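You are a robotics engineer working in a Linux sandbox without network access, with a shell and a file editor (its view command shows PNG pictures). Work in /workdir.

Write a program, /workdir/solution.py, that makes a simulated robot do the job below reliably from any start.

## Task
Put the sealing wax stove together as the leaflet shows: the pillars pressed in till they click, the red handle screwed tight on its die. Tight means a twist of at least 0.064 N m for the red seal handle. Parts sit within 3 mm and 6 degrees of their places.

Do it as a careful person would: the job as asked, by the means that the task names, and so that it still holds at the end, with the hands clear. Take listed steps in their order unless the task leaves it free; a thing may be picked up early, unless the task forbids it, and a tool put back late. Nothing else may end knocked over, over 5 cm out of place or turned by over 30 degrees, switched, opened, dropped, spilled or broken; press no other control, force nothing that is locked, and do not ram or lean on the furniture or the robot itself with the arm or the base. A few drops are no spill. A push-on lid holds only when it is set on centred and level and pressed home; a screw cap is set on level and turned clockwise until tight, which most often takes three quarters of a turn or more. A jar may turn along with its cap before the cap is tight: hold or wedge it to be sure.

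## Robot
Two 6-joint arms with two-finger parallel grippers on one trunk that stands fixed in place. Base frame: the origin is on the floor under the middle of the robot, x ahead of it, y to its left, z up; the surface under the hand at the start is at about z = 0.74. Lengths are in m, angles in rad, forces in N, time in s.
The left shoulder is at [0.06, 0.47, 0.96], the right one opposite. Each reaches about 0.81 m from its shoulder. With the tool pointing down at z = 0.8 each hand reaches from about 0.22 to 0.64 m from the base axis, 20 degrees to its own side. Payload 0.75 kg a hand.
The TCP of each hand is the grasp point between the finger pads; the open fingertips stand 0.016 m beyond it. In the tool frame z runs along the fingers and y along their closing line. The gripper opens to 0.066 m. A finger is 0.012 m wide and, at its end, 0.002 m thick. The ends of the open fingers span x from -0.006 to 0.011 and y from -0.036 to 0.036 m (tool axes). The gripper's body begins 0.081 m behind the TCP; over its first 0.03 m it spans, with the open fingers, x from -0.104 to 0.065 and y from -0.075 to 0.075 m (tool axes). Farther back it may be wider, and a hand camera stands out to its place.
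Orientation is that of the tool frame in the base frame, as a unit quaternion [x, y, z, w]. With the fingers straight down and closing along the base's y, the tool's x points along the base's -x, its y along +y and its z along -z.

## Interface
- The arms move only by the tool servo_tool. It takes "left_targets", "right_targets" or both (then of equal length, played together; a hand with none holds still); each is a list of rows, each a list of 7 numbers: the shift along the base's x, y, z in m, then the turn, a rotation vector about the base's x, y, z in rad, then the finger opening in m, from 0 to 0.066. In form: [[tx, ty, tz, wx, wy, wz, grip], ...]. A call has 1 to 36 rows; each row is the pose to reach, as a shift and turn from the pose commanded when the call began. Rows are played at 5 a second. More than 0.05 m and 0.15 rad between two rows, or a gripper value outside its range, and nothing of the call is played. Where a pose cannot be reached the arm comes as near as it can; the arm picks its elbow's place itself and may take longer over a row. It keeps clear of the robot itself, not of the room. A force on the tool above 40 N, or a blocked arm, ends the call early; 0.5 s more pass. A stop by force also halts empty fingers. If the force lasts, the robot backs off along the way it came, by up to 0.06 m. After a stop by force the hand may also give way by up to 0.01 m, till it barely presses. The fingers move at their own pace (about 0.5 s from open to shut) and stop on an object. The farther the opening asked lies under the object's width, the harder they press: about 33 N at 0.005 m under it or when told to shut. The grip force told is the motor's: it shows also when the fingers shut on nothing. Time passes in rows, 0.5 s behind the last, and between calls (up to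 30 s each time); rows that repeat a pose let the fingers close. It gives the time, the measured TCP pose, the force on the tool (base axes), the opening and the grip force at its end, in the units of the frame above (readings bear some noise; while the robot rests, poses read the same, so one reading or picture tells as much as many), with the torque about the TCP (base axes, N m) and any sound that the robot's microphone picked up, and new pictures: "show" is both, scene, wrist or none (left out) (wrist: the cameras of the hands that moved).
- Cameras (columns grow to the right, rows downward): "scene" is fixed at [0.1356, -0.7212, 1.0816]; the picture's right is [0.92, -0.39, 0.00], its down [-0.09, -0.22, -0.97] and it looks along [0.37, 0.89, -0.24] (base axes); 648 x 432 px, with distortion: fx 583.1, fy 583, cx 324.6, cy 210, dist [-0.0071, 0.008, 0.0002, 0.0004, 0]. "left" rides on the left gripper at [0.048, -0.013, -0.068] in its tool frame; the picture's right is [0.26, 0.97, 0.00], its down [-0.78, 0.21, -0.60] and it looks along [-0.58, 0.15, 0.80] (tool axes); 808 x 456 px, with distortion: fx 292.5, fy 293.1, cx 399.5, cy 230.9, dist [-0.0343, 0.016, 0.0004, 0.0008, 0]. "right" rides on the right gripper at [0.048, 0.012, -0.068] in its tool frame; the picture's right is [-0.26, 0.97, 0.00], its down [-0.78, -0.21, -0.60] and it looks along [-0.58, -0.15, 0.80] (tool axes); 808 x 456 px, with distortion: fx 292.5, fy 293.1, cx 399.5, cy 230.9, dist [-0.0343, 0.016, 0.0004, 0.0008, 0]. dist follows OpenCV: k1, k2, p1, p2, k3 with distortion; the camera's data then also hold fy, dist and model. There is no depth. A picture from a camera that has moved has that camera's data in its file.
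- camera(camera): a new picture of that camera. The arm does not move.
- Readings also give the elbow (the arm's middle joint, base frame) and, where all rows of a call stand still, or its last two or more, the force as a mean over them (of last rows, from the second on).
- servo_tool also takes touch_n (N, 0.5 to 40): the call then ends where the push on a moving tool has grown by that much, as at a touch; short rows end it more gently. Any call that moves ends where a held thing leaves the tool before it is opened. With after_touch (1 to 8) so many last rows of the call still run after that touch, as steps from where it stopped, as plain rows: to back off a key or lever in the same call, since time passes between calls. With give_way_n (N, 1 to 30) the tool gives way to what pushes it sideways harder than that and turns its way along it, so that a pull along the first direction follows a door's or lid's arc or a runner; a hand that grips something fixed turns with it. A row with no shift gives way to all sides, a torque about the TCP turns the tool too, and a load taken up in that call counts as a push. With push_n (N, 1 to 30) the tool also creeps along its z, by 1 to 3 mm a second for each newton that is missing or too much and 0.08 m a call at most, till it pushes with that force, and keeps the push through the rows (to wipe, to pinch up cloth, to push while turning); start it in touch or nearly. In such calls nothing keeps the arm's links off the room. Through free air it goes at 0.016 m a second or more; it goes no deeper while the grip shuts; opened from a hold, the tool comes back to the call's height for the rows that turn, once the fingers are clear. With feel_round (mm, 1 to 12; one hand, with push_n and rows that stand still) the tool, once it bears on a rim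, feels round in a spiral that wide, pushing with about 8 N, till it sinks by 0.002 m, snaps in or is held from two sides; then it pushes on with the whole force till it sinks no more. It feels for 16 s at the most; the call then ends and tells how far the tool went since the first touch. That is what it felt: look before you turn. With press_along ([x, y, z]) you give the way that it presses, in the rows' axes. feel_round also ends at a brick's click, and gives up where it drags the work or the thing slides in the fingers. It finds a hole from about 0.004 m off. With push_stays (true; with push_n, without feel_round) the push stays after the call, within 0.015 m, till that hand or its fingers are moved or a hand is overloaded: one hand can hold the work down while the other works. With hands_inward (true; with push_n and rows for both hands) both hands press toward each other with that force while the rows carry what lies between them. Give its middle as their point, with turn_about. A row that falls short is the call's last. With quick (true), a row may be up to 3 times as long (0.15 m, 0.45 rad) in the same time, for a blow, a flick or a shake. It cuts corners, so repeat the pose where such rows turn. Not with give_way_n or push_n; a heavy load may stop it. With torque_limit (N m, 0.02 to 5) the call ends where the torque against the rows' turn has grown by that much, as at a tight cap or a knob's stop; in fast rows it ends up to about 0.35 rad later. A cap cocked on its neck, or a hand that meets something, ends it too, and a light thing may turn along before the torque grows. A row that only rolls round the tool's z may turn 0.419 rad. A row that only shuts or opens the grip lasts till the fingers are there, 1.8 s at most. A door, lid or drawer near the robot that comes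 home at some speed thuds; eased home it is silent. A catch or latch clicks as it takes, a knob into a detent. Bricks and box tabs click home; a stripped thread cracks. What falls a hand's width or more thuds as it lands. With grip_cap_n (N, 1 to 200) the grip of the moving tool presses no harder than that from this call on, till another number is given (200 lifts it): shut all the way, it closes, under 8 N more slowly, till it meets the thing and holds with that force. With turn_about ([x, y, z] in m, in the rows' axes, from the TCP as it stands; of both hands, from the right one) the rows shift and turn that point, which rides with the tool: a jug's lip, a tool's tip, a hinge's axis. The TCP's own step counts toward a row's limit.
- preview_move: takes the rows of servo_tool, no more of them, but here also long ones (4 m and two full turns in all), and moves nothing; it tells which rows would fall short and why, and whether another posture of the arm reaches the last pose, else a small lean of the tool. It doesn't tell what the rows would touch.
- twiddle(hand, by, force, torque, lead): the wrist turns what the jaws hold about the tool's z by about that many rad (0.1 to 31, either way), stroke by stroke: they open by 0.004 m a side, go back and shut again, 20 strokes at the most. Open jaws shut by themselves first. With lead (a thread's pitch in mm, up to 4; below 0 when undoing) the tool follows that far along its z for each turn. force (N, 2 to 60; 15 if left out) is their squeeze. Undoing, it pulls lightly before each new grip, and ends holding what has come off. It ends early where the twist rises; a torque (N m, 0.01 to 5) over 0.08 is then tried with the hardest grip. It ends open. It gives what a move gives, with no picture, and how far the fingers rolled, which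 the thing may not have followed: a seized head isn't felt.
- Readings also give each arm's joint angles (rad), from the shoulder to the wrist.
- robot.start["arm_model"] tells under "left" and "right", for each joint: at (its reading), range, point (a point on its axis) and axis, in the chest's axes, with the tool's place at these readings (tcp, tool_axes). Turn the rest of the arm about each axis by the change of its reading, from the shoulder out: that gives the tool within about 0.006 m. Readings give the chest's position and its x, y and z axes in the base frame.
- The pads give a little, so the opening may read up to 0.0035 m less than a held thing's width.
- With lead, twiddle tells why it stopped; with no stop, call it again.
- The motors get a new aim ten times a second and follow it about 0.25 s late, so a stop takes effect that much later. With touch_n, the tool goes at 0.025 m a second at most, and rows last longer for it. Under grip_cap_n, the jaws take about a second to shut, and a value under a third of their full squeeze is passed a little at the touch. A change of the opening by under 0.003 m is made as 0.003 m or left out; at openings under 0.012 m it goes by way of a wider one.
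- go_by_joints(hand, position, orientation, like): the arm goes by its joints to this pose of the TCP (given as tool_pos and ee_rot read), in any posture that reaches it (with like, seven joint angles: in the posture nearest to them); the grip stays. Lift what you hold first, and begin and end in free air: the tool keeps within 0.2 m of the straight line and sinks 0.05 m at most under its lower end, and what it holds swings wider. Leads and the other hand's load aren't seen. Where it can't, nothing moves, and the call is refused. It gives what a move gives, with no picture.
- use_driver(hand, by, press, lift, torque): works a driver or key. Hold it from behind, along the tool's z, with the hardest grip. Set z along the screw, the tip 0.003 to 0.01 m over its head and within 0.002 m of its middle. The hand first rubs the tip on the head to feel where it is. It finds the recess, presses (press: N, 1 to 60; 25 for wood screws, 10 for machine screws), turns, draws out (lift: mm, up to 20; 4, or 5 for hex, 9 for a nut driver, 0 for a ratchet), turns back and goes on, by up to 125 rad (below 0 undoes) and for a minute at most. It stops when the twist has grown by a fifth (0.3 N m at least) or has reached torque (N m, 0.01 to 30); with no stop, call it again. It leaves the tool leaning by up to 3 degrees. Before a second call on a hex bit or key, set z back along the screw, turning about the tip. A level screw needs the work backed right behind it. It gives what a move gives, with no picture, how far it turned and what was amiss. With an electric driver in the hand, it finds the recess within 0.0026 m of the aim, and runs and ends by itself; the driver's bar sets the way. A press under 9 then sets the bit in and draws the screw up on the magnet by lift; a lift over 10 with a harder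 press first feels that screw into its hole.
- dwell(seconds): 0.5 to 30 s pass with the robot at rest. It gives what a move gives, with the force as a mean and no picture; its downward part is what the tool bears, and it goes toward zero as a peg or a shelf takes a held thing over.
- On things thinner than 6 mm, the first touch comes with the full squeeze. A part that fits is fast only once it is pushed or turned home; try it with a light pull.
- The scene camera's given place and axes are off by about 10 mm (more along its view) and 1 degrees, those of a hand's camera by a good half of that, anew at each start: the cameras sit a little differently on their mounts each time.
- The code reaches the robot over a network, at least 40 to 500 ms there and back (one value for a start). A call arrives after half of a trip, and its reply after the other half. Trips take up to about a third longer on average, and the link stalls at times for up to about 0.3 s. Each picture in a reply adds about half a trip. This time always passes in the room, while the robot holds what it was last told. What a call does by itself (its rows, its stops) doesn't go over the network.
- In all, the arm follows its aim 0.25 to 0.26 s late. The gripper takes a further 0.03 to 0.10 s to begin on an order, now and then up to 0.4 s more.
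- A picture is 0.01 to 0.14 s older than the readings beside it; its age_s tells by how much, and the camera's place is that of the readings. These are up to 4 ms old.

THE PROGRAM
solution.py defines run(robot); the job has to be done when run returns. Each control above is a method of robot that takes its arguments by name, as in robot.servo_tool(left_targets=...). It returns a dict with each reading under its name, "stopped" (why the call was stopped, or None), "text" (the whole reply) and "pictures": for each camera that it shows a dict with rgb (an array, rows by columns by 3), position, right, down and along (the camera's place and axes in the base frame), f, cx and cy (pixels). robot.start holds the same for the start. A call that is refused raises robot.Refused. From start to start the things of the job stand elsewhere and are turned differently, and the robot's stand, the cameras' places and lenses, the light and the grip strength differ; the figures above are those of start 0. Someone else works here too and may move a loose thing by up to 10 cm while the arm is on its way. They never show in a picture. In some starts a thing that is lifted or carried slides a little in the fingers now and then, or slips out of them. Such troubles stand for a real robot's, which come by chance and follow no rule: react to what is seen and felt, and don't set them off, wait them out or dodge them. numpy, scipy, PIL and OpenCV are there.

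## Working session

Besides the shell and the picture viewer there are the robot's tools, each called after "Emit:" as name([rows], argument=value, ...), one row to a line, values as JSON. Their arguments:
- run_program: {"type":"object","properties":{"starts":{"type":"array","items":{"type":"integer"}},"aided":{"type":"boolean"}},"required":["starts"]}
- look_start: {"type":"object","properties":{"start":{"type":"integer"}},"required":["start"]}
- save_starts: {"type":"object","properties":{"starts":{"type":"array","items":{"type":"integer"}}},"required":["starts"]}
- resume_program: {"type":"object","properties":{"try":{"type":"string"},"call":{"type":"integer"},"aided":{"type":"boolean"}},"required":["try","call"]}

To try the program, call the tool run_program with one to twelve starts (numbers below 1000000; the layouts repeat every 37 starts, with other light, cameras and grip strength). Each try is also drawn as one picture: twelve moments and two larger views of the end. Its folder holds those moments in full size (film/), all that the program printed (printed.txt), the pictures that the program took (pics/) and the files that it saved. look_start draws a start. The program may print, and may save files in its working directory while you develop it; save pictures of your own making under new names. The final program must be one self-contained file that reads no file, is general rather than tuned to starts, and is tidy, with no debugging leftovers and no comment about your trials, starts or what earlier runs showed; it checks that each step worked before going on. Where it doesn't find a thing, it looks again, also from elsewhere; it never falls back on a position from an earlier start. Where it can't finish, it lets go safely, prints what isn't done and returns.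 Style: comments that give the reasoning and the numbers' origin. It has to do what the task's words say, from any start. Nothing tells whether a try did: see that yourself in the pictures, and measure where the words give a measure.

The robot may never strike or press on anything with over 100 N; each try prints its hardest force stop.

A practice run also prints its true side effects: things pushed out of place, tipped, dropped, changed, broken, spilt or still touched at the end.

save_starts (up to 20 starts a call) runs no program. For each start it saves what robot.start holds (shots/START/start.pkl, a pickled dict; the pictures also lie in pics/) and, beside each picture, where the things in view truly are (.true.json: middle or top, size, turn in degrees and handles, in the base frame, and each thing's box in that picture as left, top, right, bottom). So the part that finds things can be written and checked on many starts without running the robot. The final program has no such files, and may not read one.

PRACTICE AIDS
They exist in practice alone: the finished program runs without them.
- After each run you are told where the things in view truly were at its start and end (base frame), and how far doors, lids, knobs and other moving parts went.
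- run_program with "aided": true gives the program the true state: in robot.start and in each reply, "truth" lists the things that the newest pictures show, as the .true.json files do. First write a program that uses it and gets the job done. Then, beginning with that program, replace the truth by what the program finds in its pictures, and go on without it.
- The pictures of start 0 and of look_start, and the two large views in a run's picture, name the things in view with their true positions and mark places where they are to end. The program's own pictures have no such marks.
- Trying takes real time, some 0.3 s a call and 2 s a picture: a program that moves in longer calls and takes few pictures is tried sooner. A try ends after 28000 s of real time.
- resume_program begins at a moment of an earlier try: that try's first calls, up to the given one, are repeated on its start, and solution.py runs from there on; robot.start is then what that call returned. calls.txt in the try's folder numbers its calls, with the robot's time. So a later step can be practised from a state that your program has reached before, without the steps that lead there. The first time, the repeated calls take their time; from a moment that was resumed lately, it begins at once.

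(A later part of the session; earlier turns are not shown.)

View /workdir/v/a.png

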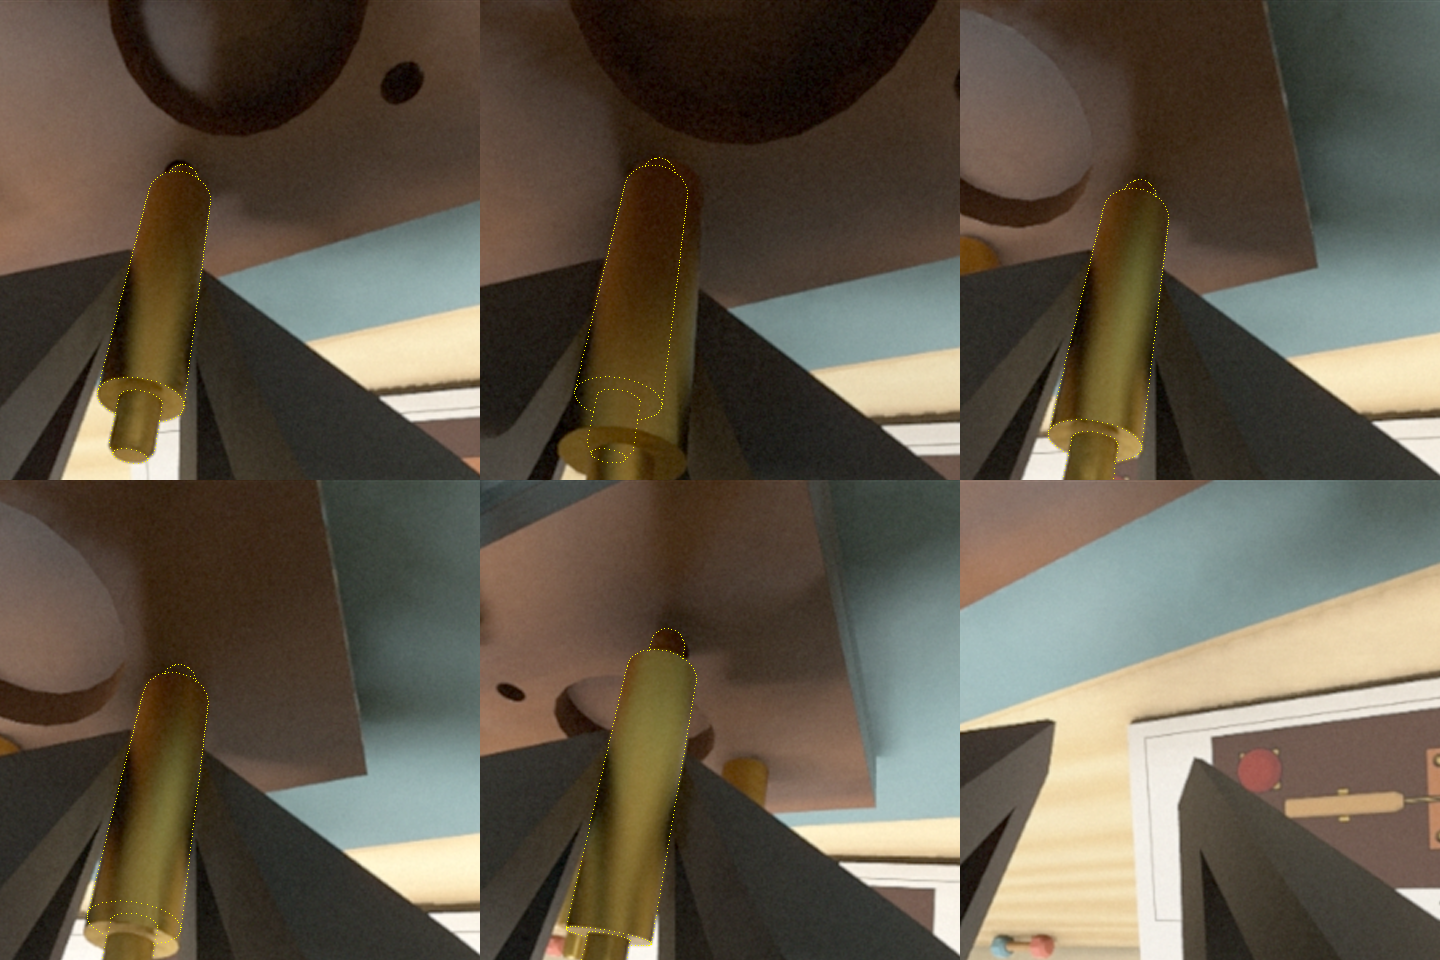

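```bash
cd /workdir; ls; ls dev; wc -l dev/m_*.py dev/x_*.py; cat dev/build.py; cat dev/m_geo.py dev/m_view.py
```

```text
dev
lay.py
pics
runs
shots
solution.py
start0
v
T4.pkl
T4b.pkl
build.py
f1.py
f2.py
g1.py
g2.py
g3.py
g4.py
k1.py
kin0.py
lg.py
m_arm.py
m_fit.py
m_geo.py
m_kin.py
m_model.py
m_view.py
o1.py
o2.py
o3.py
o4.py
o5.py
o6.py
t1.py
t2.py
x1.py
x2.py
x_3.py
x_4.py
x_base.py
x_common.py
  175 dev/m_arm.py
  192 dev/m_fit.py
  294 dev/m_geo.py
  133 dev/m_kin.py
   79 dev/m_model.py
   75 dev/m_view.py
   44 dev/x_3.py
   52 dev/x_4.py
   74 dev/x_base.py
   45 dev/x_common.py
 1163 total
import sys,re
seen=[]
def add(m):
    if m in seen: return ''
    seen.append(m); out=''; body=[]
    for l in open('/workdir/dev/'+m+'.py').read().split('\n'):
        g=re.match(r'from ([mx]_\w+) import \*',l)
        if g: out+=add(g.group(1))
        else: body.append(l)
    return out+('\n\n' if out else '')+'\n'.join(body).strip('\n')+'\n'
open('/workdir/solution.py','w').write(add(sys.argv[1]))
print(seen)
import cv2
import numpy as np
from scipy.spatial import ConvexHull
from scipy.spatial.transform import Rotation

MM = 1e-3
DEG = np.pi / 180
EX, EY, EZ = np.eye(3)


# ------------------------------------------------------------------ poses
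# A pose is a 4x4 matrix.  A small change of pose is six numbers: a shift,
# then a rotation vector about a stated pivot, both in the outer frame.

def unit(v):
    v = np.asarray(v, float)
    return v / np.maximum(np.linalg.norm(v, axis=-1, keepdims=True), 1e-12)


def norm(v):
    return float(np.linalg.norm(v))


def rot(vec):
    return cv2.Rodrigues(np.asarray(vec, float))[0]


def rotvec(R):
    return Rotation.from_matrix(R[:3, :3]).as_rotvec()


def pose(p=(0, 0, 0), R=None):
    T = np.eye(4)
    T[:3, 3] = p
    if R is not None:
        T[:3, :3] = R
    return T


def inv(T):
    return pose(-T[:3, :3].T @ T[:3, 3], T[:3, :3].T)


def apply(T, X):
    return np.asarray(X, float) @ T[:3, :3].T + T[:3, 3]


def shifted(T, d):
    return pose(T[:3, 3] + d, T[:3, :3])


def nudged(T, d, pivot=None):
    """T shifted by d[:3] and turned by d[3:] about the pivot (its own origin)."""
    pivot = T[:3, 3] if pivot is None else pivot
    R = rot(d[3:])
    return pose(pivot + d[:3] + R @ (T[:3, 3] - pivot), R @ T[:3, :3])


def change(A, B, pivot=None):
    """The six numbers d for which nudged(A, d, pivot) is B."""
    pivot = A[:3, 3] if pivot is None else pivot
    D = B @ inv(A)
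    return np.r_[apply(D, pivot) - pivot, rotvec(D)]


def angle(a, b):
    return float(np.arccos(np.clip(unit(a) @ unit(b), -1, 1)))


def turn_onto(a, b):
    """The smallest rotation that takes direction a to direction b."""
    axis = np.cross(a, b)
    if norm(axis) < 1e-9:
        axis = np.cross(a, EX if abs(unit(a)[0]) < 0.9 else EY)
    return rot(unit(axis) * angle(a, b))


def wrap(a, period=2 * np.pi):
    return (a + period / 2) % period - period / 2


# ----------------------------------------------------------------- solids
# Each solid tells its edges as seen from an eye (points and tangents), which
# sight lines it blocks, and how far points are from it.

def along_line(a, b, step):
    n = max(2, int(norm(b - a) / step))
    t = (np.arange(n) + 0.5)[:, None] / n
    return a + t * (b - a), np.tile(unit(b - a), (n, 1))


def round_circle(centre, r, step):
    n = int(np.clip(2 * np.pi * r / step, 12, 90))
    a = (np.arange(n) + 0.5) * 2 * np.pi / n
    out = np.c_[np.cos(a), np.sin(a), np.zeros(n)]
    return centre + r * out, np.cross(EZ, out), out


def joined(pieces):
    pieces = [p for p in pieces if len(p[0])]
    if not pieces:
        return np.zeros((0, 3)), np.zeros((0, 3))
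    return np.vstack([p[0] for p in pieces]), np.vstack([p[1] for p in pieces])


class Box:
    """A cuboid given by its spans along x, y and z, in mm."""

    def __init__(self, x, y, z, foot=True):
        self.lo, self.hi = np.array([x, y, z], float).T * MM
        self.foot = foot
        self.centre, self.span = (self.lo + self.hi) / 2, norm(self.hi - self.lo) / 2

    def edges(self, eye, step):
        ends = (self.lo, self.hi)
        faces = (eye < self.lo, eye > self.hi)
        pieces = []
        for k in range(3):
            i, j = (k + 1) % 3, (k + 2) % 3
            for si in (0, 1):
                for sj in (0, 1):
                    a = self.lo.copy()
                    a[i], a[j] = ends[si][i], ends[sj][j]
                    on_foot = k != 2 and a[2] == self.lo[2]
                    if (faces[si][i] or faces[sj][j]) and (self.foot or not on_foot):
                        b = a.copy()
                        b[k] = self.hi[k]
                        pieces.append(along_line(a, b, step))
        return joined(pieces)

    def blocks(self, eye, X, grow):
        d = X - eye
        d[np.abs(d) < 1e-9] = 1e-9
        a, b = (self.lo - grow - eye) / d, (self.hi + grow - eye) / d
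        near, far = np.minimum(a, b).max(1), np.maximum(a, b).min(1)
        return (near < far) & (near < 1) & (far > 0)

    def distance(self, X):
        d = np.maximum(self.lo - X, X - self.hi)
        return np.linalg.norm(np.maximum(d, 0), axis=-1) + np.minimum(d.max(-1), 0)


class Lathe:
    """A solid turned about z: rows of (height, radius) in mm, from the foot up.

    rims lists the rows whose circle shows as an edge; the outline always does.
    """

    def __init__(self, profile, rims=None, at=(0, 0)):
        self.z, self.r = np.array(profile, float).T * MM
        self.rims = (0, len(profile) - 1) if rims is None else rims
        self.at = np.array([*at, 0.0]) * MM
        self.centre = self.at + (self.z[0] + self.z[-1]) / 2 * EZ
        self.span = np.hypot((self.z[-1] - self.z[0]) / 2, self.r.max())

    def edges(self, eye, step):
        eye = eye - self.at
        z, r = self.z, self.r
        away, bearing = max(np.hypot(*eye[:2]), 1e-6), np.arctan2(eye[1], eye[0])
        slope = np.diff(r) / np.diff(z)
        pieces = []
        for k, s in enumerate(slope):
            # The sight line grazes a cone where the surface normal is square to it.
            c = (r[k] + s * (eye[2] - z[k])) / away
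            if abs(c) < 1:
                for a in bearing + np.array([-1, 1]) * np.arccos(c):
                    out = np.array([np.cos(a), np.sin(a), 0])
                    pieces.append(along_line(r[k] * out + z[k] * EZ,
                                             r[k + 1] * out + z[k + 1] * EZ, step))
        for k in range(len(z)):
            X, T, out = round_circle(z[k] * EZ, r[k], step)
            sight = eye - X
            below = sight[:, 2] < 0 if k == 0 else ((out - slope[k - 1] * EZ) * sight).sum(1) > 0
            above = sight[:, 2] > 0 if k == len(z) - 1 else ((out - slope[k] * EZ) * sight).sum(1) > 0
            seen = below | above if k in self.rims else below != above
            pieces.append((X[seen], T[seen]))
        X, T = joined(pieces)
        return X + self.at, T

    def blocks(self, eye, X, grow):
        eye, X = eye - self.at, X - self.at
        d = X - eye
        d[np.abs(d) < 1e-9] = 1e-9
        z = self.z.copy()
        z[0] -= grow
        z[-1] += grow
        hit = np.zeros(len(X), bool)
        for k in range(len(z) - 1):
            s = (self.r[k + 1] - self.r[k]) / (self.z[k + 1] - self.z[k])
            a, b = (z[k] - eye[2]) / d[:, 2], (z[k + 1] - eye[2]) / d[:, 2]
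            near, far = np.maximum(np.minimum(a, b), 0), np.minimum(np.maximum(a, b), 1)
            # Radius squared of the sight line less the cone's: a parabola in t.
            r0, r1 = self.r[k] + grow + s * (eye[2] - self.z[k]), s * d[:, 2]
            A = (d[:, :2] ** 2).sum(1) - r1 ** 2
            B = d[:, :2] @ eye[:2] - r0 * r1
            C = eye[:2] @ eye[:2] - r0 ** 2
            low = np.minimum(np.maximum(-B / np.maximum(A, 1e-12), near), far)
            for t in (near, far, low):
                hit |= (near < far) & (A * t * t + 2 * B * t + C < 0)
        return hit

    def distance(self, X):
        X = X - self.at
        side = np.hypot(X[..., 0], X[..., 1]) - np.interp(X[..., 2], self.z, self.r)
        end = np.maximum(self.z[0] - X[..., 2], X[..., 2] - self.z[-1])
        return np.hypot(np.maximum(side, 0), np.maximum(end, 0)) + np.minimum(np.maximum(side, end), 0)


class Mark:
    """The rim of a hole in a level face (mm): an edge with no bulk of its own."""

    def __init__(self, x, y, z, radius, square=False, facing=1):
        self.centre, self.radius = np.array([x, y, z], float) * MM, radius * MM
        self.square, self.facing, self.span = square, facing, 0.0

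    def edges(self, eye, step):
        if (eye[2] - self.centre[2]) * self.facing < 0:
            return joined([])
        if not self.square:
            return round_circle(self.centre, self.radius, step / 2)[:2]
        c = self.centre + self.radius * np.array([[1, 1, 0], [-1, 1, 0], [-1, -1, 0], [1, -1, 0]])
        return joined([along_line(c[k - 1], c[k], step / 2) for k in range(4)])


class Hull:
    """The convex hull of some corners (mm); it hides and collides, but is not matched."""

    def __init__(self, corners):
        self.corners = np.array(corners, float) * MM
        planes = np.unique(ConvexHull(self.corners).equations.round(7), axis=0)
        self.normals, self.offsets = planes[:, :3], planes[:, 3]
        self.centre = self.corners.mean(0)
        self.span = np.linalg.norm(self.corners - self.centre, axis=1).max()

    def edges(self, eye, step):
        return joined([])

    def blocks(self, eye, X, grow):
        rate = (X - eye) @ self.normals.T
        rate[np.abs(rate) < 1e-9] = 1e-9
        t = (grow - self.offsets - self.normals @ eye) / rate
        return np.where(rate < 0, t, 0).max(1).clip(0) < np.where(rate > 0, t, 1).min(1).clip(None, 1)

    def distance(self, X):
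        return (X @ self.normals.T + self.offsets).max(-1)


class Placed:
    """A solid moved to another pose within its body."""

    def __init__(self, solid, T):
        self.solid, self.T, self.back = solid, T, inv(T)
        self.centre, self.span = apply(T, solid.centre), solid.span

    def edges(self, eye, step):
        X, T = self.solid.edges(apply(self.back, eye), step)
        return apply(self.T, X), T @ self.T[:3, :3].T

    def blocks(self, eye, X, grow):
        return self.solid.blocks(apply(self.back, eye), apply(self.back, X), grow)

    def distance(self, X):
        return self.solid.distance(apply(self.back, X))


class Body:
    """Solids that move together, with their pose T in the work frame."""

    def __init__(self, name, solids, T=None):
        self.name, self.solids = name, solids
        self.bulk = [s for s in solids if s.span > 0]
        self.T = np.eye(4) if T is None else T

    def edges(self, eye, step):
        """Edge points and tangents that face the eye, hidden or not."""
        X, T = joined([s.edges(apply(inv(self.T), eye), step) for s in self.solids])
        return apply(self.T, X), T @ self.T[:3, :3].T

    def blocks(self, eye, X, grow=-0.15 * MM):
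        """Which points it hides; it is shrunk a little so as not to hide its own skin."""
        back = inv(self.T)
        eye, X = apply(back, eye), apply(back, X)
        sight = unit(X - eye)
        hit = np.zeros(len(X), bool)
        for s in self.bulk:
            to = s.centre - eye
            near = to @ to - (sight @ to) ** 2 < (s.span + abs(grow)) ** 2
            if near.any():
                hit[near] |= s.blocks(eye, X[near], grow)
        return hit

    def distance(self, X):
        X = apply(inv(self.T), X)
        return np.min([s.distance(X) for s in self.bulk], axis=0)
from m_geo import *
# --------------------------------------------------------------- pictures

class View:
    """One picture with its lens and, in T, the camera's pose (x right, y down)."""

    def __init__(self, picture):
        self.rgb = np.asarray(picture["rgb"]).astype(np.float32)
        self.smooth = cv2.GaussianBlur(self.rgb, (0, 0), 0.6)
        self.height, self.width = self.rgb.shape[:2]
        self.focal = np.array([picture["f"], picture.get("fy", picture["f"])])
        self.middle = np.array([picture["cx"], picture["cy"]])
        self.dist = np.array(picture.get("dist", np.zeros(5)), float)
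        axes = np.c_[picture["right"], picture["down"], picture["along"]]
        self.told = pose(picture["position"], Rotation.from_matrix(axes).as_matrix())
        self.T = self.told.copy()
        self.hidden = np.zeros((self.height, self.width), bool)

    @property
    def eye(self):
        return self.T[:3, 3]

    def pixels(self, C):
        """Pixels of points given in the camera's own frame."""
        z = np.maximum(C[..., 2], 1e-4)
        x, y = np.clip(C[..., 0] / z, -3, 3), np.clip(C[..., 1] / z, -3, 3)
        k1, k2, p1, p2, k3 = self.dist
        s = x * x + y * y
        k = 1 + s * (k1 + s * (k2 + s * k3))
        u = x * k + 2 * p1 * x * y + p2 * (s + 2 * x * x)
        v = y * k + 2 * p2 * x * y + p1 * (s + 2 * y * y)
        return np.stack([u, v], -1) * self.focal + self.middle

    def project(self, X):
        return self.pixels(apply(inv(self.T), X))

    def rays(self, uv):
        """Unit sight lines through these pixels, in the work frame."""
        uv = np.asarray(uv, float)
        xy = (uv - self.middle) / self.focal
        one = np.ones_like(xy[..., :1])
        for _ in range(8):
            xy = xy + (uv - self.pixels(np.concatenate([xy, one], -1))) / self.focal * 0.9
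        return unit(np.concatenate([xy, one], -1)) @ self.T[:3, :3].T

    def on_level(self, uv, z):
        d = self.rays(uv)
        return self.eye + d * ((z - self.eye[2]) / np.minimum(d[..., 2], -1e-3))[..., None]

    def shows(self, uv, margin=4):
        """Which pixels lie in the picture and off the hand's own fingers."""
        ok = ((uv > margin) & (uv < np.array([self.width, self.height]) - 1 - margin)).all(-1)
        at = np.where(ok[..., None], uv, 0).round().astype(int)
        return ok & ~self.hidden[at[..., 1], at[..., 0]]

    def colours(self, uv):
        uv = uv.astype(np.float32)
        return cv2.remap(self.smooth, uv[..., 0], uv[..., 1], cv2.INTER_LINEAR,
                         borderMode=cv2.BORDER_REPLICATE)

    def edges_across(self, uv, normal, reach, keep=3):
        """Offsets (px) and strengths of the best few edges on each normal."""
        s = np.arange(-reach - 2, reach + 2.01, 0.5)
        line = uv[:, None] + s[None, :, None] * normal[:, None]
        side = np.c_[-normal[:, 1], normal[:, 0]][:, None]
        profile = sum(self.colours(line + t * side) for t in (-1.5, -0.5, 0.5, 1.5)) / 4
        # Steps count against the brightness around them, so shadow hides little.
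        step = np.linalg.norm(profile[:, 4:] - profile[:, :-4], axis=2)
        level = 25 + (profile[:, 4:] + profile[:, :-4]).mean(2) / 2
        left, mid, right = step[:, :-2], step[:, 1:-1], step[:, 2:]
        peak = np.where((mid >= left) & (mid > right), mid / level[:, 1:-1], 0)
        best = np.argsort(-peak, axis=1)[:, :keep]
        left, mid, right, peak = (np.take_along_axis(a, best, 1) for a in (left, mid, right, peak))
        fine = 0.25 * (left - right) / np.minimum(left - 2 * mid + right, -1e-6)
        return s[3:-3][best] + np.clip(fine, -0.25, 0.25), peak
```

```bash
cd /workdir; cat dev/m_model.py dev/m_kin.py
```

```text
from m_view import *
# ------------------------------------------------------------------ the kit
# The work frame has its origin on the felt under the middle of the walnut base,
# x away from the robot, y to its left, z up.  All sizes are the kit's own, in mm,
# measured from close-up pictures.

BASE_TOP = 18
STOVE = (0, 50)
CORNERS = [(21, -21), (21, 21), (-21, -21), (-21, 21)]
POCKET = (-25, -70)
FORK = (0, -22)
FORK_SEAT = 66.5
RACK_SLOTS = [(-10, 210), (-80, 210), (-10, 270), (-80, 270)]
HOB_RAILS = (-140, 110)
STAND = (30, -240)
FELT = ((-205, 105), (-315, 355))
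TABLE = -7


def fixtures():
    """What is fixed on the project board; the cameras find their place by it."""
    sx, sy = STOVE
    base = [Box((-50, 50), (-100, 100), (0, BASE_TOP), foot=False),
            Mark(sx, sy, BASE_TOP, 19.55), Mark(*POCKET, BASE_TOP, 12.6, square=True)]
    base += [Mark(sx + x, sy + y, BASE_TOP, 3.2) for x, y in CORNERS]
    fork = [Lathe([(BASE_TOP, 4.8), (23, 2.95), (64.4, 2.95)], rims=(0,), at=FORK),
            Box((-9.3, 9.3), (-24.9, -19.1), (64.4, FORK_SEAT))]
    fork += [Box(x, (-24.9, -19.1), (FORK_SEAT, 73), foot=False) for x in ((-9.3, -7.25), (7.25, 9.3))]
    rails = [Box((-175, -105), (110 + y - 3, 110 + y + 3), (0, 12), foot=False) for y in (-11, 11)]
    return [Body("base", base), Body("fork", fork), Body("rails", rails),
            Body("felt", [Box(*FELT, (-0.01, 0), foot=False)]),
            Body("rack", [Box((-105, 15), (185, 295), (0, 11), foot=False)]),
            Body("stand", [Box((10, 50), (-260, -220), (0, 14), foot=False), Mark(*STAND, 14, 9.35)]),
            Body("rest", [Box((-135, -105), (-221.6, -211.8), (0, 10), foot=False)])]


def rod(a, b, profile, rims=()):
    """A turned solid whose axis runs from a towards b (mm)."""
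    return Placed(Lathe(profile, rims), pose(np.multiply(a, MM), turn_onto(EZ, np.subtract(b, a))))


def shape_of(kind):
    """A part's solids; its origin is the middle of its foot, z up when assembled."""
    if kind == "pillar":
        return [Lathe([(0, 2.2), (1.3, 2.95), (8, 2.95)], rims=(0,)), Lathe([(8, 5.9), (52, 5.9)]),
                Lathe([(52, 2.95), (58.7, 2.95), (60, 2.2)], rims=(2,))]
    if kind == "tea light":
        return [Lathe([(0, 18.9), (20, 19.2)])]
    if kind == "hob":
        marks = [Mark(x, y, z, r, facing=f) for z, f in ((0, -1), (5, 1))
                 for x, y, r in [(0, 0, 13.4)] + [(x, y, 3.6) for x, y in CORNERS]]
        return [Box((-28, 28), (-28, 28), (0, 5))] + marks
    if kind == "die":
        return [Box((-11.8, 11.8), (-11.8, 11.8), (0, 17.7)),
                Lathe([(17.7, 3.95), (25.5, 3.95), (27, 2.9)], rims=(2,))]
    if kind == "handle":
        return [Lathe([(0, 8.3), (12.1, 8.3), (24.6, 7.25), (46.6, 13.4), (60, 13.3), (67.8, 6.6)], rims=(0, 1))]
    # The spoon: its bowl with the wax in it, and along x the wire and the wooden grip.
    return [Lathe([(0, 7.8), (11, 16.05)], rims=(1,)), Mark(0, 0, 11.4, 11.85),
            rod((16, 0, 11.3), (32.6, 0, 15.5), [(0, 1.2), (17, 1.2)]),
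            rod((32.6, 0, 15.5), (41, 0, 15.8), [(0, 1.2), (8, 1.2)]),
            rod((0, 0, 15.8), (1, 0, 15.8), [(40.5, 3.85), (44.4, 5.9), (103, 5), (105.6, 3.8)], rims=(0,))]


# ----------------------------------------------------------------- the hand
# Tool frame, mm.  A finger is a wedge whose end is 9.7 wide about x = 2.6.
# Its cross-sections are: z, the span of x, and the span of y from its inner face.

PAD_X = 2.6 * MM
FINGER = [(16, (-2.2, 7.5), (0, 2.3)), (-20, (-15.1, 14.9), (3.4, 17.5)), (-38, (-21.5, 19), (5.2, 24.5)),
          (-46, (-24.5, 26), (6, 26)), (-54, (-27, 29), (7, 27.5)), (-70, (-20, 21), (8, 28))]
FINGER_LINES = [((7.47, -0.17, 16), (-2.17, -0.17, 16), 0.15, 0.85, 8),
                ((-2.17, -0.17, 16), (-18.66, 4.37, -30), 0.04, 1.0, 50),
                ((7.47, 2.27, 16), (14.85, 17.48, -20), 0.06, 0.9, 50)]


def on_finger(points, side, opening):
    """Points of one finger (mm, from its inner face) in the tool frame (m)."""
    return (np.array(points, float) * MM + opening / 2 * EY) * (1, side, 1)
from m_fit import *
# ------------------------------------------------------------ the arm's build
# Six joints, all right-handed: waist (z), shoulder (y), elbow (y), forearm (z),
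# wrist (y), roll (z).  At zero the arm points straight up.

def turn_y(a):
    c, s = np.cos(a), np.sin(a)
    return np.array([[c, 0, s], [0, 1, 0], [-s, 0, c]])


def turn_z(a):
    c, s = np.cos(a), np.sin(a)
    return np.array([[c, -s, 0], [s, c, 0], [0, 0, 1]])


def leaning(heading, lean, roll=0.0):
    """Tool axes with the fingers leaning from straight down towards the heading."""
    return turn_z(heading) @ turn_y(np.pi - lean) @ turn_z(roll)


class Chain:
    """Forward and inverse kinematics of one arm, in the robot's base frame."""

    def __init__(self, model, chest):
        point = np.array(model["point"], float)
        self.shoulder = point[1] + chest
        upper = point[3] - point[1]
        self.upper = norm(upper)
        self.fore = norm(point[5] - point[3])
        self.hand = norm(model["tcp"] - point[5])
        # The upper arm is cranked: its line leans ahead of the shoulder's reading.
        ahead = np.cross(unit(model["axis"][1]), EZ)
        self.crank = np.arctan2(upper @ ahead, upper[2]) - model["at"][1]
        self.limits = np.array(model["range"], float)[[0, 1, 3, 4, 5, 6]]

    def frames(self, q):
        """The tool's pose, and each joint's axis and a point on it."""
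        waist = turn_z(q[0])
        elbow = self.shoulder + waist @ turn_y(q[1] + self.crank)[:, 2] * self.upper
        fore = waist @ turn_y(q[1] + q[2])
        wrist = elbow + fore[:, 2] * self.fore
        rolled = fore @ turn_z(q[3])
        R = rolled @ turn_y(q[4]) @ turn_z(q[5])
        axes = np.array([EZ, waist[:, 1], waist[:, 1], fore[:, 2], rolled[:, 1], R[:, 2]])
        points = np.array([self.shoulder, self.shoulder, elbow, wrist, wrist, wrist])
        return pose(wrist + R[:, 2] * self.hand, R), axes, points

    def forward(self, q):
        return self.frames(q)[0]

    def jacobian(self, q):
        T, axes, points = self.frames(q)
        return np.vstack([np.cross(axes, T[:3, 3] - points).T, axes.T])

    def inverse(self, T, like=None):
        """Joint angles for a tool pose, elbow up; a far wrist is drawn in to full stretch."""
        to = T[:3, 3] - T[:3, 2] * self.hand - self.shoulder
        a, b = self.upper, self.fore
        d = min(norm(to), a + b - 1e-6)
        bend = np.arccos(np.clip((d * d - a * a - b * b) / (2 * a * b), -1, 1))
        lift = np.arctan2(b * np.sin(bend), a + b * np.cos(bend))
        q1 = np.arctan2(to[1], to[0])
        q2 = np.arctan2(np.hypot(to[0], to[1]), to[2]) - lift - self.crank
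        q3 = bend + self.crank
        R = (turn_z(q1) @ turn_y(q2 + q3)).T @ T[:3, :3]
        q4, q5 = np.arctan2(R[1, 2], R[0, 2]), np.arccos(np.clip(R[2, 2], -1, 1))
        q6 = np.arctan2(R[2, 1], -R[2, 0])
        near = 0.0 if like is None else like[3]
        if abs(wrap(q4 - near)) > np.pi / 2:
            q4, q5, q6 = wrap(q4 + np.pi), -q5, wrap(q6 + np.pi)
        return np.array([q1, q2, q3, q4, q5, q6])

    def levers(self, q):
        """Gravity's pull on each joint, as a share of its pull on the stretched arm."""
        T, axes, points = self.frames(q)
        # Rough shares of the arm's weight: at the elbow, the wrist and mid-hand.
        weights = ((0.40, points[2], 2), (0.35, points[3], 3), (0.25, (points[3] + T[:3, 3]) / 2, 6))
        torque = np.zeros(6)
        for share, place, joints in weights:
            torque[:joints] += share * (np.cross(place - points[:joints], -EZ) * axes[:joints]).sum(1)
        return torque / np.array([1, 0.5, 0.2, 0.025, 0.025, 1])


class PoseError:
    """A Kalman filter for how far the hand truly lies from where it is read.

    The error is a sum of: an offset at each joint; a shift and turn fixed in the
    room; one fixed in the hand; bending and play under gravity; and a rest that
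    is forgotten as the arm moves on.  The sigmas follow the robot's data sheet
    (some millimetres and 2 to 6 degrees in all).
    """

    SIGMA = np.r_[[0.008] * 3, [0.035] * 3, [0.006] * 3, [0.004] * 3, [0.001] * 3, [0.006] * 3,
                  [0.008] * 2, [0.02] * 2, [0.012] * 2]
    REST = np.array([0.0015, 0.0012, 0.0012, 0.007, 0.004, 0.007])

    def __init__(self, chain, q):
        self.chain, self.q = chain, q
        self.state = np.zeros(len(self.SIGMA) + 6)
        self.cov = np.diag(np.r_[self.SIGMA, self.REST] ** 2)

    def kept(self, q):
        return np.exp(-norm(q - self.q) / 0.5)

    def design(self, q):
        J, R, lever = self.chain.jacobian(q), self.chain.forward(q)[:3, :3], self.chain.levers(q)
        return np.hstack([J, np.eye(6), np.kron(np.eye(2), R), J[:, 1:5] * lever[1:5],
                          J[:, 3:5] * np.tanh(lever[3:5] / 0.1), J])

    def at(self, q):
        """The error at these joint angles, as a change of pose about the TCP."""
        state = self.state.copy()
        state[-6:] *= self.kept(q)
        return self.design(q) @ state

    def advance(self, q):
        """Follow the arm to q; returns the covariance of the error there."""
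        keep = np.r_[np.ones(len(self.SIGMA)), np.full(6, 0.97 * self.kept(q))]
        self.state = keep * self.state
        self.cov = np.outer(keep, keep) * self.cov
        self.cov[-6:, -6:] += np.diag((1 - keep[-6:] ** 2) * self.REST ** 2)
        self.q = q
        H = self.design(q)
        return H @ self.cov @ H.T + spread(0.2, 0.08)

    def correct(self, seen, info):
        """Take in a picture: `seen` is the fitted error, with this filter as its prior."""
        H = self.design(self.q)
        prior = H @ self.cov @ H.T + spread(0.2, 0.08)
        gain = self.cov @ H.T @ np.linalg.inv(prior)
        after = np.linalg.inv(np.linalg.inv(prior) + info)
        self.state = self.state + gain @ (seen - H @ self.state)
        self.cov = self.cov - gain @ (prior - after) @ gain.T
```

```bash
cd /workdir; cat dev/m_fit.py
```

```text
from m_model import *
# ------------------------------------------------- fitting shapes to pictures

def spread(shift, turn):
    """Covariance of a pose from its sigmas in mm and degrees (one or three each)."""
    return np.diag(np.r_[np.ones(3) * np.multiply(shift, MM), np.ones(3) * np.multiply(turn, DEG)] ** 2)


def visible_edges(view, bodies, blockers, spacing=5):
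    """Edge samples of these bodies that the view shows, about `spacing` px apart."""
    pieces = []
    for body in bodies:
        near = max(min(body.distance(view.eye[None])[0], 0.6), 0.06)
        pieces.append(body.edges(view.eye, near * spacing / view.focal[0]))
    X, T = joined(pieces)
    ok = (apply(inv(view.T), X)[:, 2] > 0.02) & view.shows(view.project(X))
    X, T = X[ok], T[ok]
    for body in list(bodies) + [b for b in blockers if b not in bodies]:
        if len(X):
            ok = ~body.blocks(view.eye, X)
            X, T = X[ok], T[ok]
    return X, T


class Matches:
    """Model edge points in one view, each with the picture's edges near it."""

    def __init__(self, view, X, T, reach):
        self.view, self.X, self.uv = view, X, view.project(X)
        along = unit(view.project(X + 1e-4 * T) - self.uv)
        self.normal = np.c_[-along[:, 1], along[:, 0]]
        self.offset, strength = view.edges_across(self.uv, self.normal, reach)
        # Grain makes steps of up to 4 % of the brightness; real edges mostly over 20 %.
        self.trust = np.clip((strength - 0.04) / 0.16, 0, 1)

    def across(self, X):
        return ((self.view.project(X) - self.uv) * self.normal).sum(-1)

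    def weigh(self, D, pivot, scale):
        """Residuals, robust weights and Jacobian, with the model moved by D."""
        X = apply(D, self.X)
        at = self.across(X[None] + np.vstack([np.zeros(3), 1e-5 * np.eye(3)])[:, None])
        slope = (at[1:] - at[0]).T / 1e-5
        miss = self.offset - at[0][:, None]
        weight = self.trust / (1 + (miss / scale) ** 2) ** 2
        best = weight.argmax(1)[:, None]
        miss, weight = (np.take_along_axis(a, best, 1)[:, 0] for a in (miss, weight))
        return miss, weight, np.c_[slope, np.cross(X - pivot, slope)]


class Fit:
    """What a fit found: its information matrix, and how many samples met an edge."""

    def __init__(self, info, hits, count):
        self.info, self.hits, self.count = info, hits, count
        self.share = hits / max(count, 1)


# Edges are found to about 0.3 px, but some ten neighbours err alike.
EDGE_VARIANCE = 0.3 ** 2 * 10


def fit_pose(views, sample, mover, prior, cov, reaches, pivot):
    """Move mover.T, a body or the one view's camera, till the edges agree.

    sample(view) gives the model's edge points; prior and cov (about the pivot)
    hold the pose in the directions that the pictures leave open.
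    """
    is_camera = mover is views[0]
    stiffness = np.linalg.inv(cov)
    result = Fit(np.zeros((6, 6)), 0, 0)
    for reach in reaches:
        found = [(view, *sample(view)) for view in views]
        found = [Matches(*f, reach) for f in found if len(f[1])]
        if not found:
            return Fit(np.zeros((6, 6)), 0, 0)
        start = mover.T
        for scale in np.array([0.6, 0.45, 0.35, 0.35]) * reach:
            D = np.eye(4) if is_camera else mover.T @ inv(start)
            miss, weight, J = (np.concatenate(a) for a in zip(*(m.weigh(D, pivot, scale) for m in found)))
            J = -J if is_camera else J
            weighted = J.T * weight / (EDGE_VARIANCE * max(1.0, scale) ** 2)
            info = weighted @ J
            pull = weighted @ miss + stiffness @ change(mover.T, prior, pivot)
            mover.T = nudged(mover.T, np.linalg.solve(info + stiffness, pull), pivot)
        result = Fit(info, weight.sum(), len(weight))
    return result


def edge_field(view, blur):
    """Per pixel, how strongly and which way edges run, for coarse searches."""
    g = cv2.GaussianBlur(view.rgb, (0, 0), blur)
    level = 25 + g.mean(2, keepdims=True)
    gx, gy = (cv2.Sobel(g, -1, *d) * blur / 8 / level for d in ((1, 0), (0, 1)))
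    field = np.dstack([(gx * gx).sum(2), (gx * gy).sum(2), (gy * gy).sum(2)])
    field /= field[..., :1] + field[..., 2:] + 0.06 ** 2
    field[view.hidden] = 0
    return field


def field_scores(view, field, X, T):
    """For each row of edge points X with tangents T, the agreement with the field."""
    uv = view.project(X)
    t = unit(view.project(X + 1e-4 * T) - uv)
    tx, ty = t[..., 0], t[..., 1]
    uv = uv.astype(np.float32)
    f = cv2.remap(field, uv[..., 0], uv[..., 1], cv2.INTER_LINEAR)
    # Edges along the tangent count in full, crossing ones by half against it.
    return (f[..., 0] * (ty * ty - tx * tx / 2) - f[..., 1] * 3 * tx * ty
            + f[..., 2] * (tx * tx - ty * ty / 2)).sum(-1)


def likely_poses(views, sample, mover, cov, pivot, blur, tries=3000, keep=4):
    """Draw poses around mover.T as cov spreads them; return the best few."""
    is_camera = mover is views[0]
    draws = np.random.default_rng(0).multivariate_normal(np.zeros(6), cov, tries)
    draws[0] = 0
    R = Rotation.from_rotvec(draws[:, 3:]).as_matrix()
    score = np.zeros(tries)
    for view in views:
        X, T = (a[::max(1, len(a) // 150)] for a in sample(view))
        if not len(X):
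            continue
        if is_camera:
            X, T = (X - pivot - draws[:, None, :3]) @ R + pivot, T @ R
        else:
            X, T = (X - pivot) @ R.swapaxes(1, 2) + pivot + draws[:, None, :3], T @ R.swapaxes(1, 2)
        score += field_scores(view, edge_field(view, blur), X, T)
    return [nudged(mover.T, draws[k], pivot) for k in np.argsort(-score)[:keep]]


def best_fit(views, sample, mover, starts, cov, reaches, pivot):
    """Fit from each of several starting poses and keep the one that meets most edges."""
    prior, tried = mover.T, []
    for T in starts:
        mover.T = T
        fit = fit_pose(views, sample, mover, prior, cov, reaches, pivot)
        tried.append((fit, mover.T))
    fit, mover.T = max(tried, key=lambda t: t[0].hits * t[0].share)
    return fit


def finger_edges(opening):
    X, T = [], []
    for side in (-1, 1):
        for a, b, first, last, count in FINGER_LINES:
            a, b = on_finger([a, b], side, opening)
            X.append(a + np.linspace(first, last, count)[:, None] * (b - a))
            T.append(np.tile(unit(b - a), (count, 1)))
    return np.vstack(X), np.vstack(T)


def find_mount(view, told, opening):
    """Where the camera sits on the hand, from the outline of the open fingers."""
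    view.T = told
    X, T = finger_edges(opening)
    uv = view.project(X[::3])
    t = unit(view.project(X[::3] + 1e-4 * T[::3]) - uv)
    normal = np.c_[-t[:, 1], t[:, 0]]
    inside = view.project(np.array([on_finger((2, 6, -3), np.sign(y), opening) for y in X[::3, 1]]))
    normal *= np.sign(((uv - inside) * normal).sum(1))[:, None]
    light = np.log(cv2.GaussianBlur(view.rgb, (0, 0), 1.5).max(2) + 15)

    def lit(uv):
        uv = uv.astype(np.float32)
        return cv2.remap(light, uv[..., 0], uv[..., 1], cv2.INTER_LINEAR, borderMode=cv2.BORDER_REPLICATE)

    # The black fingers are darker than all behind them; mounts are off by some 6 mm.
    shift = np.zeros(3)
    for span, step, gap in ((21, 1.5, 5), (2, 0.5, 2)):
        grid = np.arange(-span, span + 0.1, step) * MM
        grid = np.stack(np.meshgrid(grid, grid, grid), -1).reshape(-1, 3) + shift
        uv = view.project(X[None, ::3] - grid[:, None])
        shift = grid[np.clip(lit(uv + gap * normal) - lit(uv - gap * normal), -0.6, 0.6).mean(1).argmax()]
    view.T = shifted(told, shift)
    fit = fit_pose([view], lambda v: (X, T), view, told, spread(6, 0.6), (6, 4, 2), told[:3, 3])
    return view.T, fit.share


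def finger_mask(view, mount, opening):
    """The pixels that the hand's own fingers cover, with a margin of 4 px."""
    mask = np.zeros((view.height, view.width), np.uint8)
    rings = np.array([[(x, y, z) for x in xs for y in ys] for z, xs, ys in FINGER])
    for side in (-1, 1):
        for a, b in zip(rings, rings[1:]):
            corners = np.vstack([a, b])
            skin = corners[:, None] + np.linspace(0, 1, 8)[:, None, None, None] * (corners - corners[:, None])
            C = apply(inv(mount), on_finger(skin.reshape(-1, 3), side, opening))
            uv = view.pixels(C[(np.abs(C[:, :2]) < 2.5 * C[:, 2:]).all(1)])
            if len(uv):
                cv2.fillConvexPoly(mask, cv2.convexHull(uv.round().astype(np.int32)), 1)
    return cv2.dilate(mask, np.ones((9, 9), np.uint8)) > 0
```

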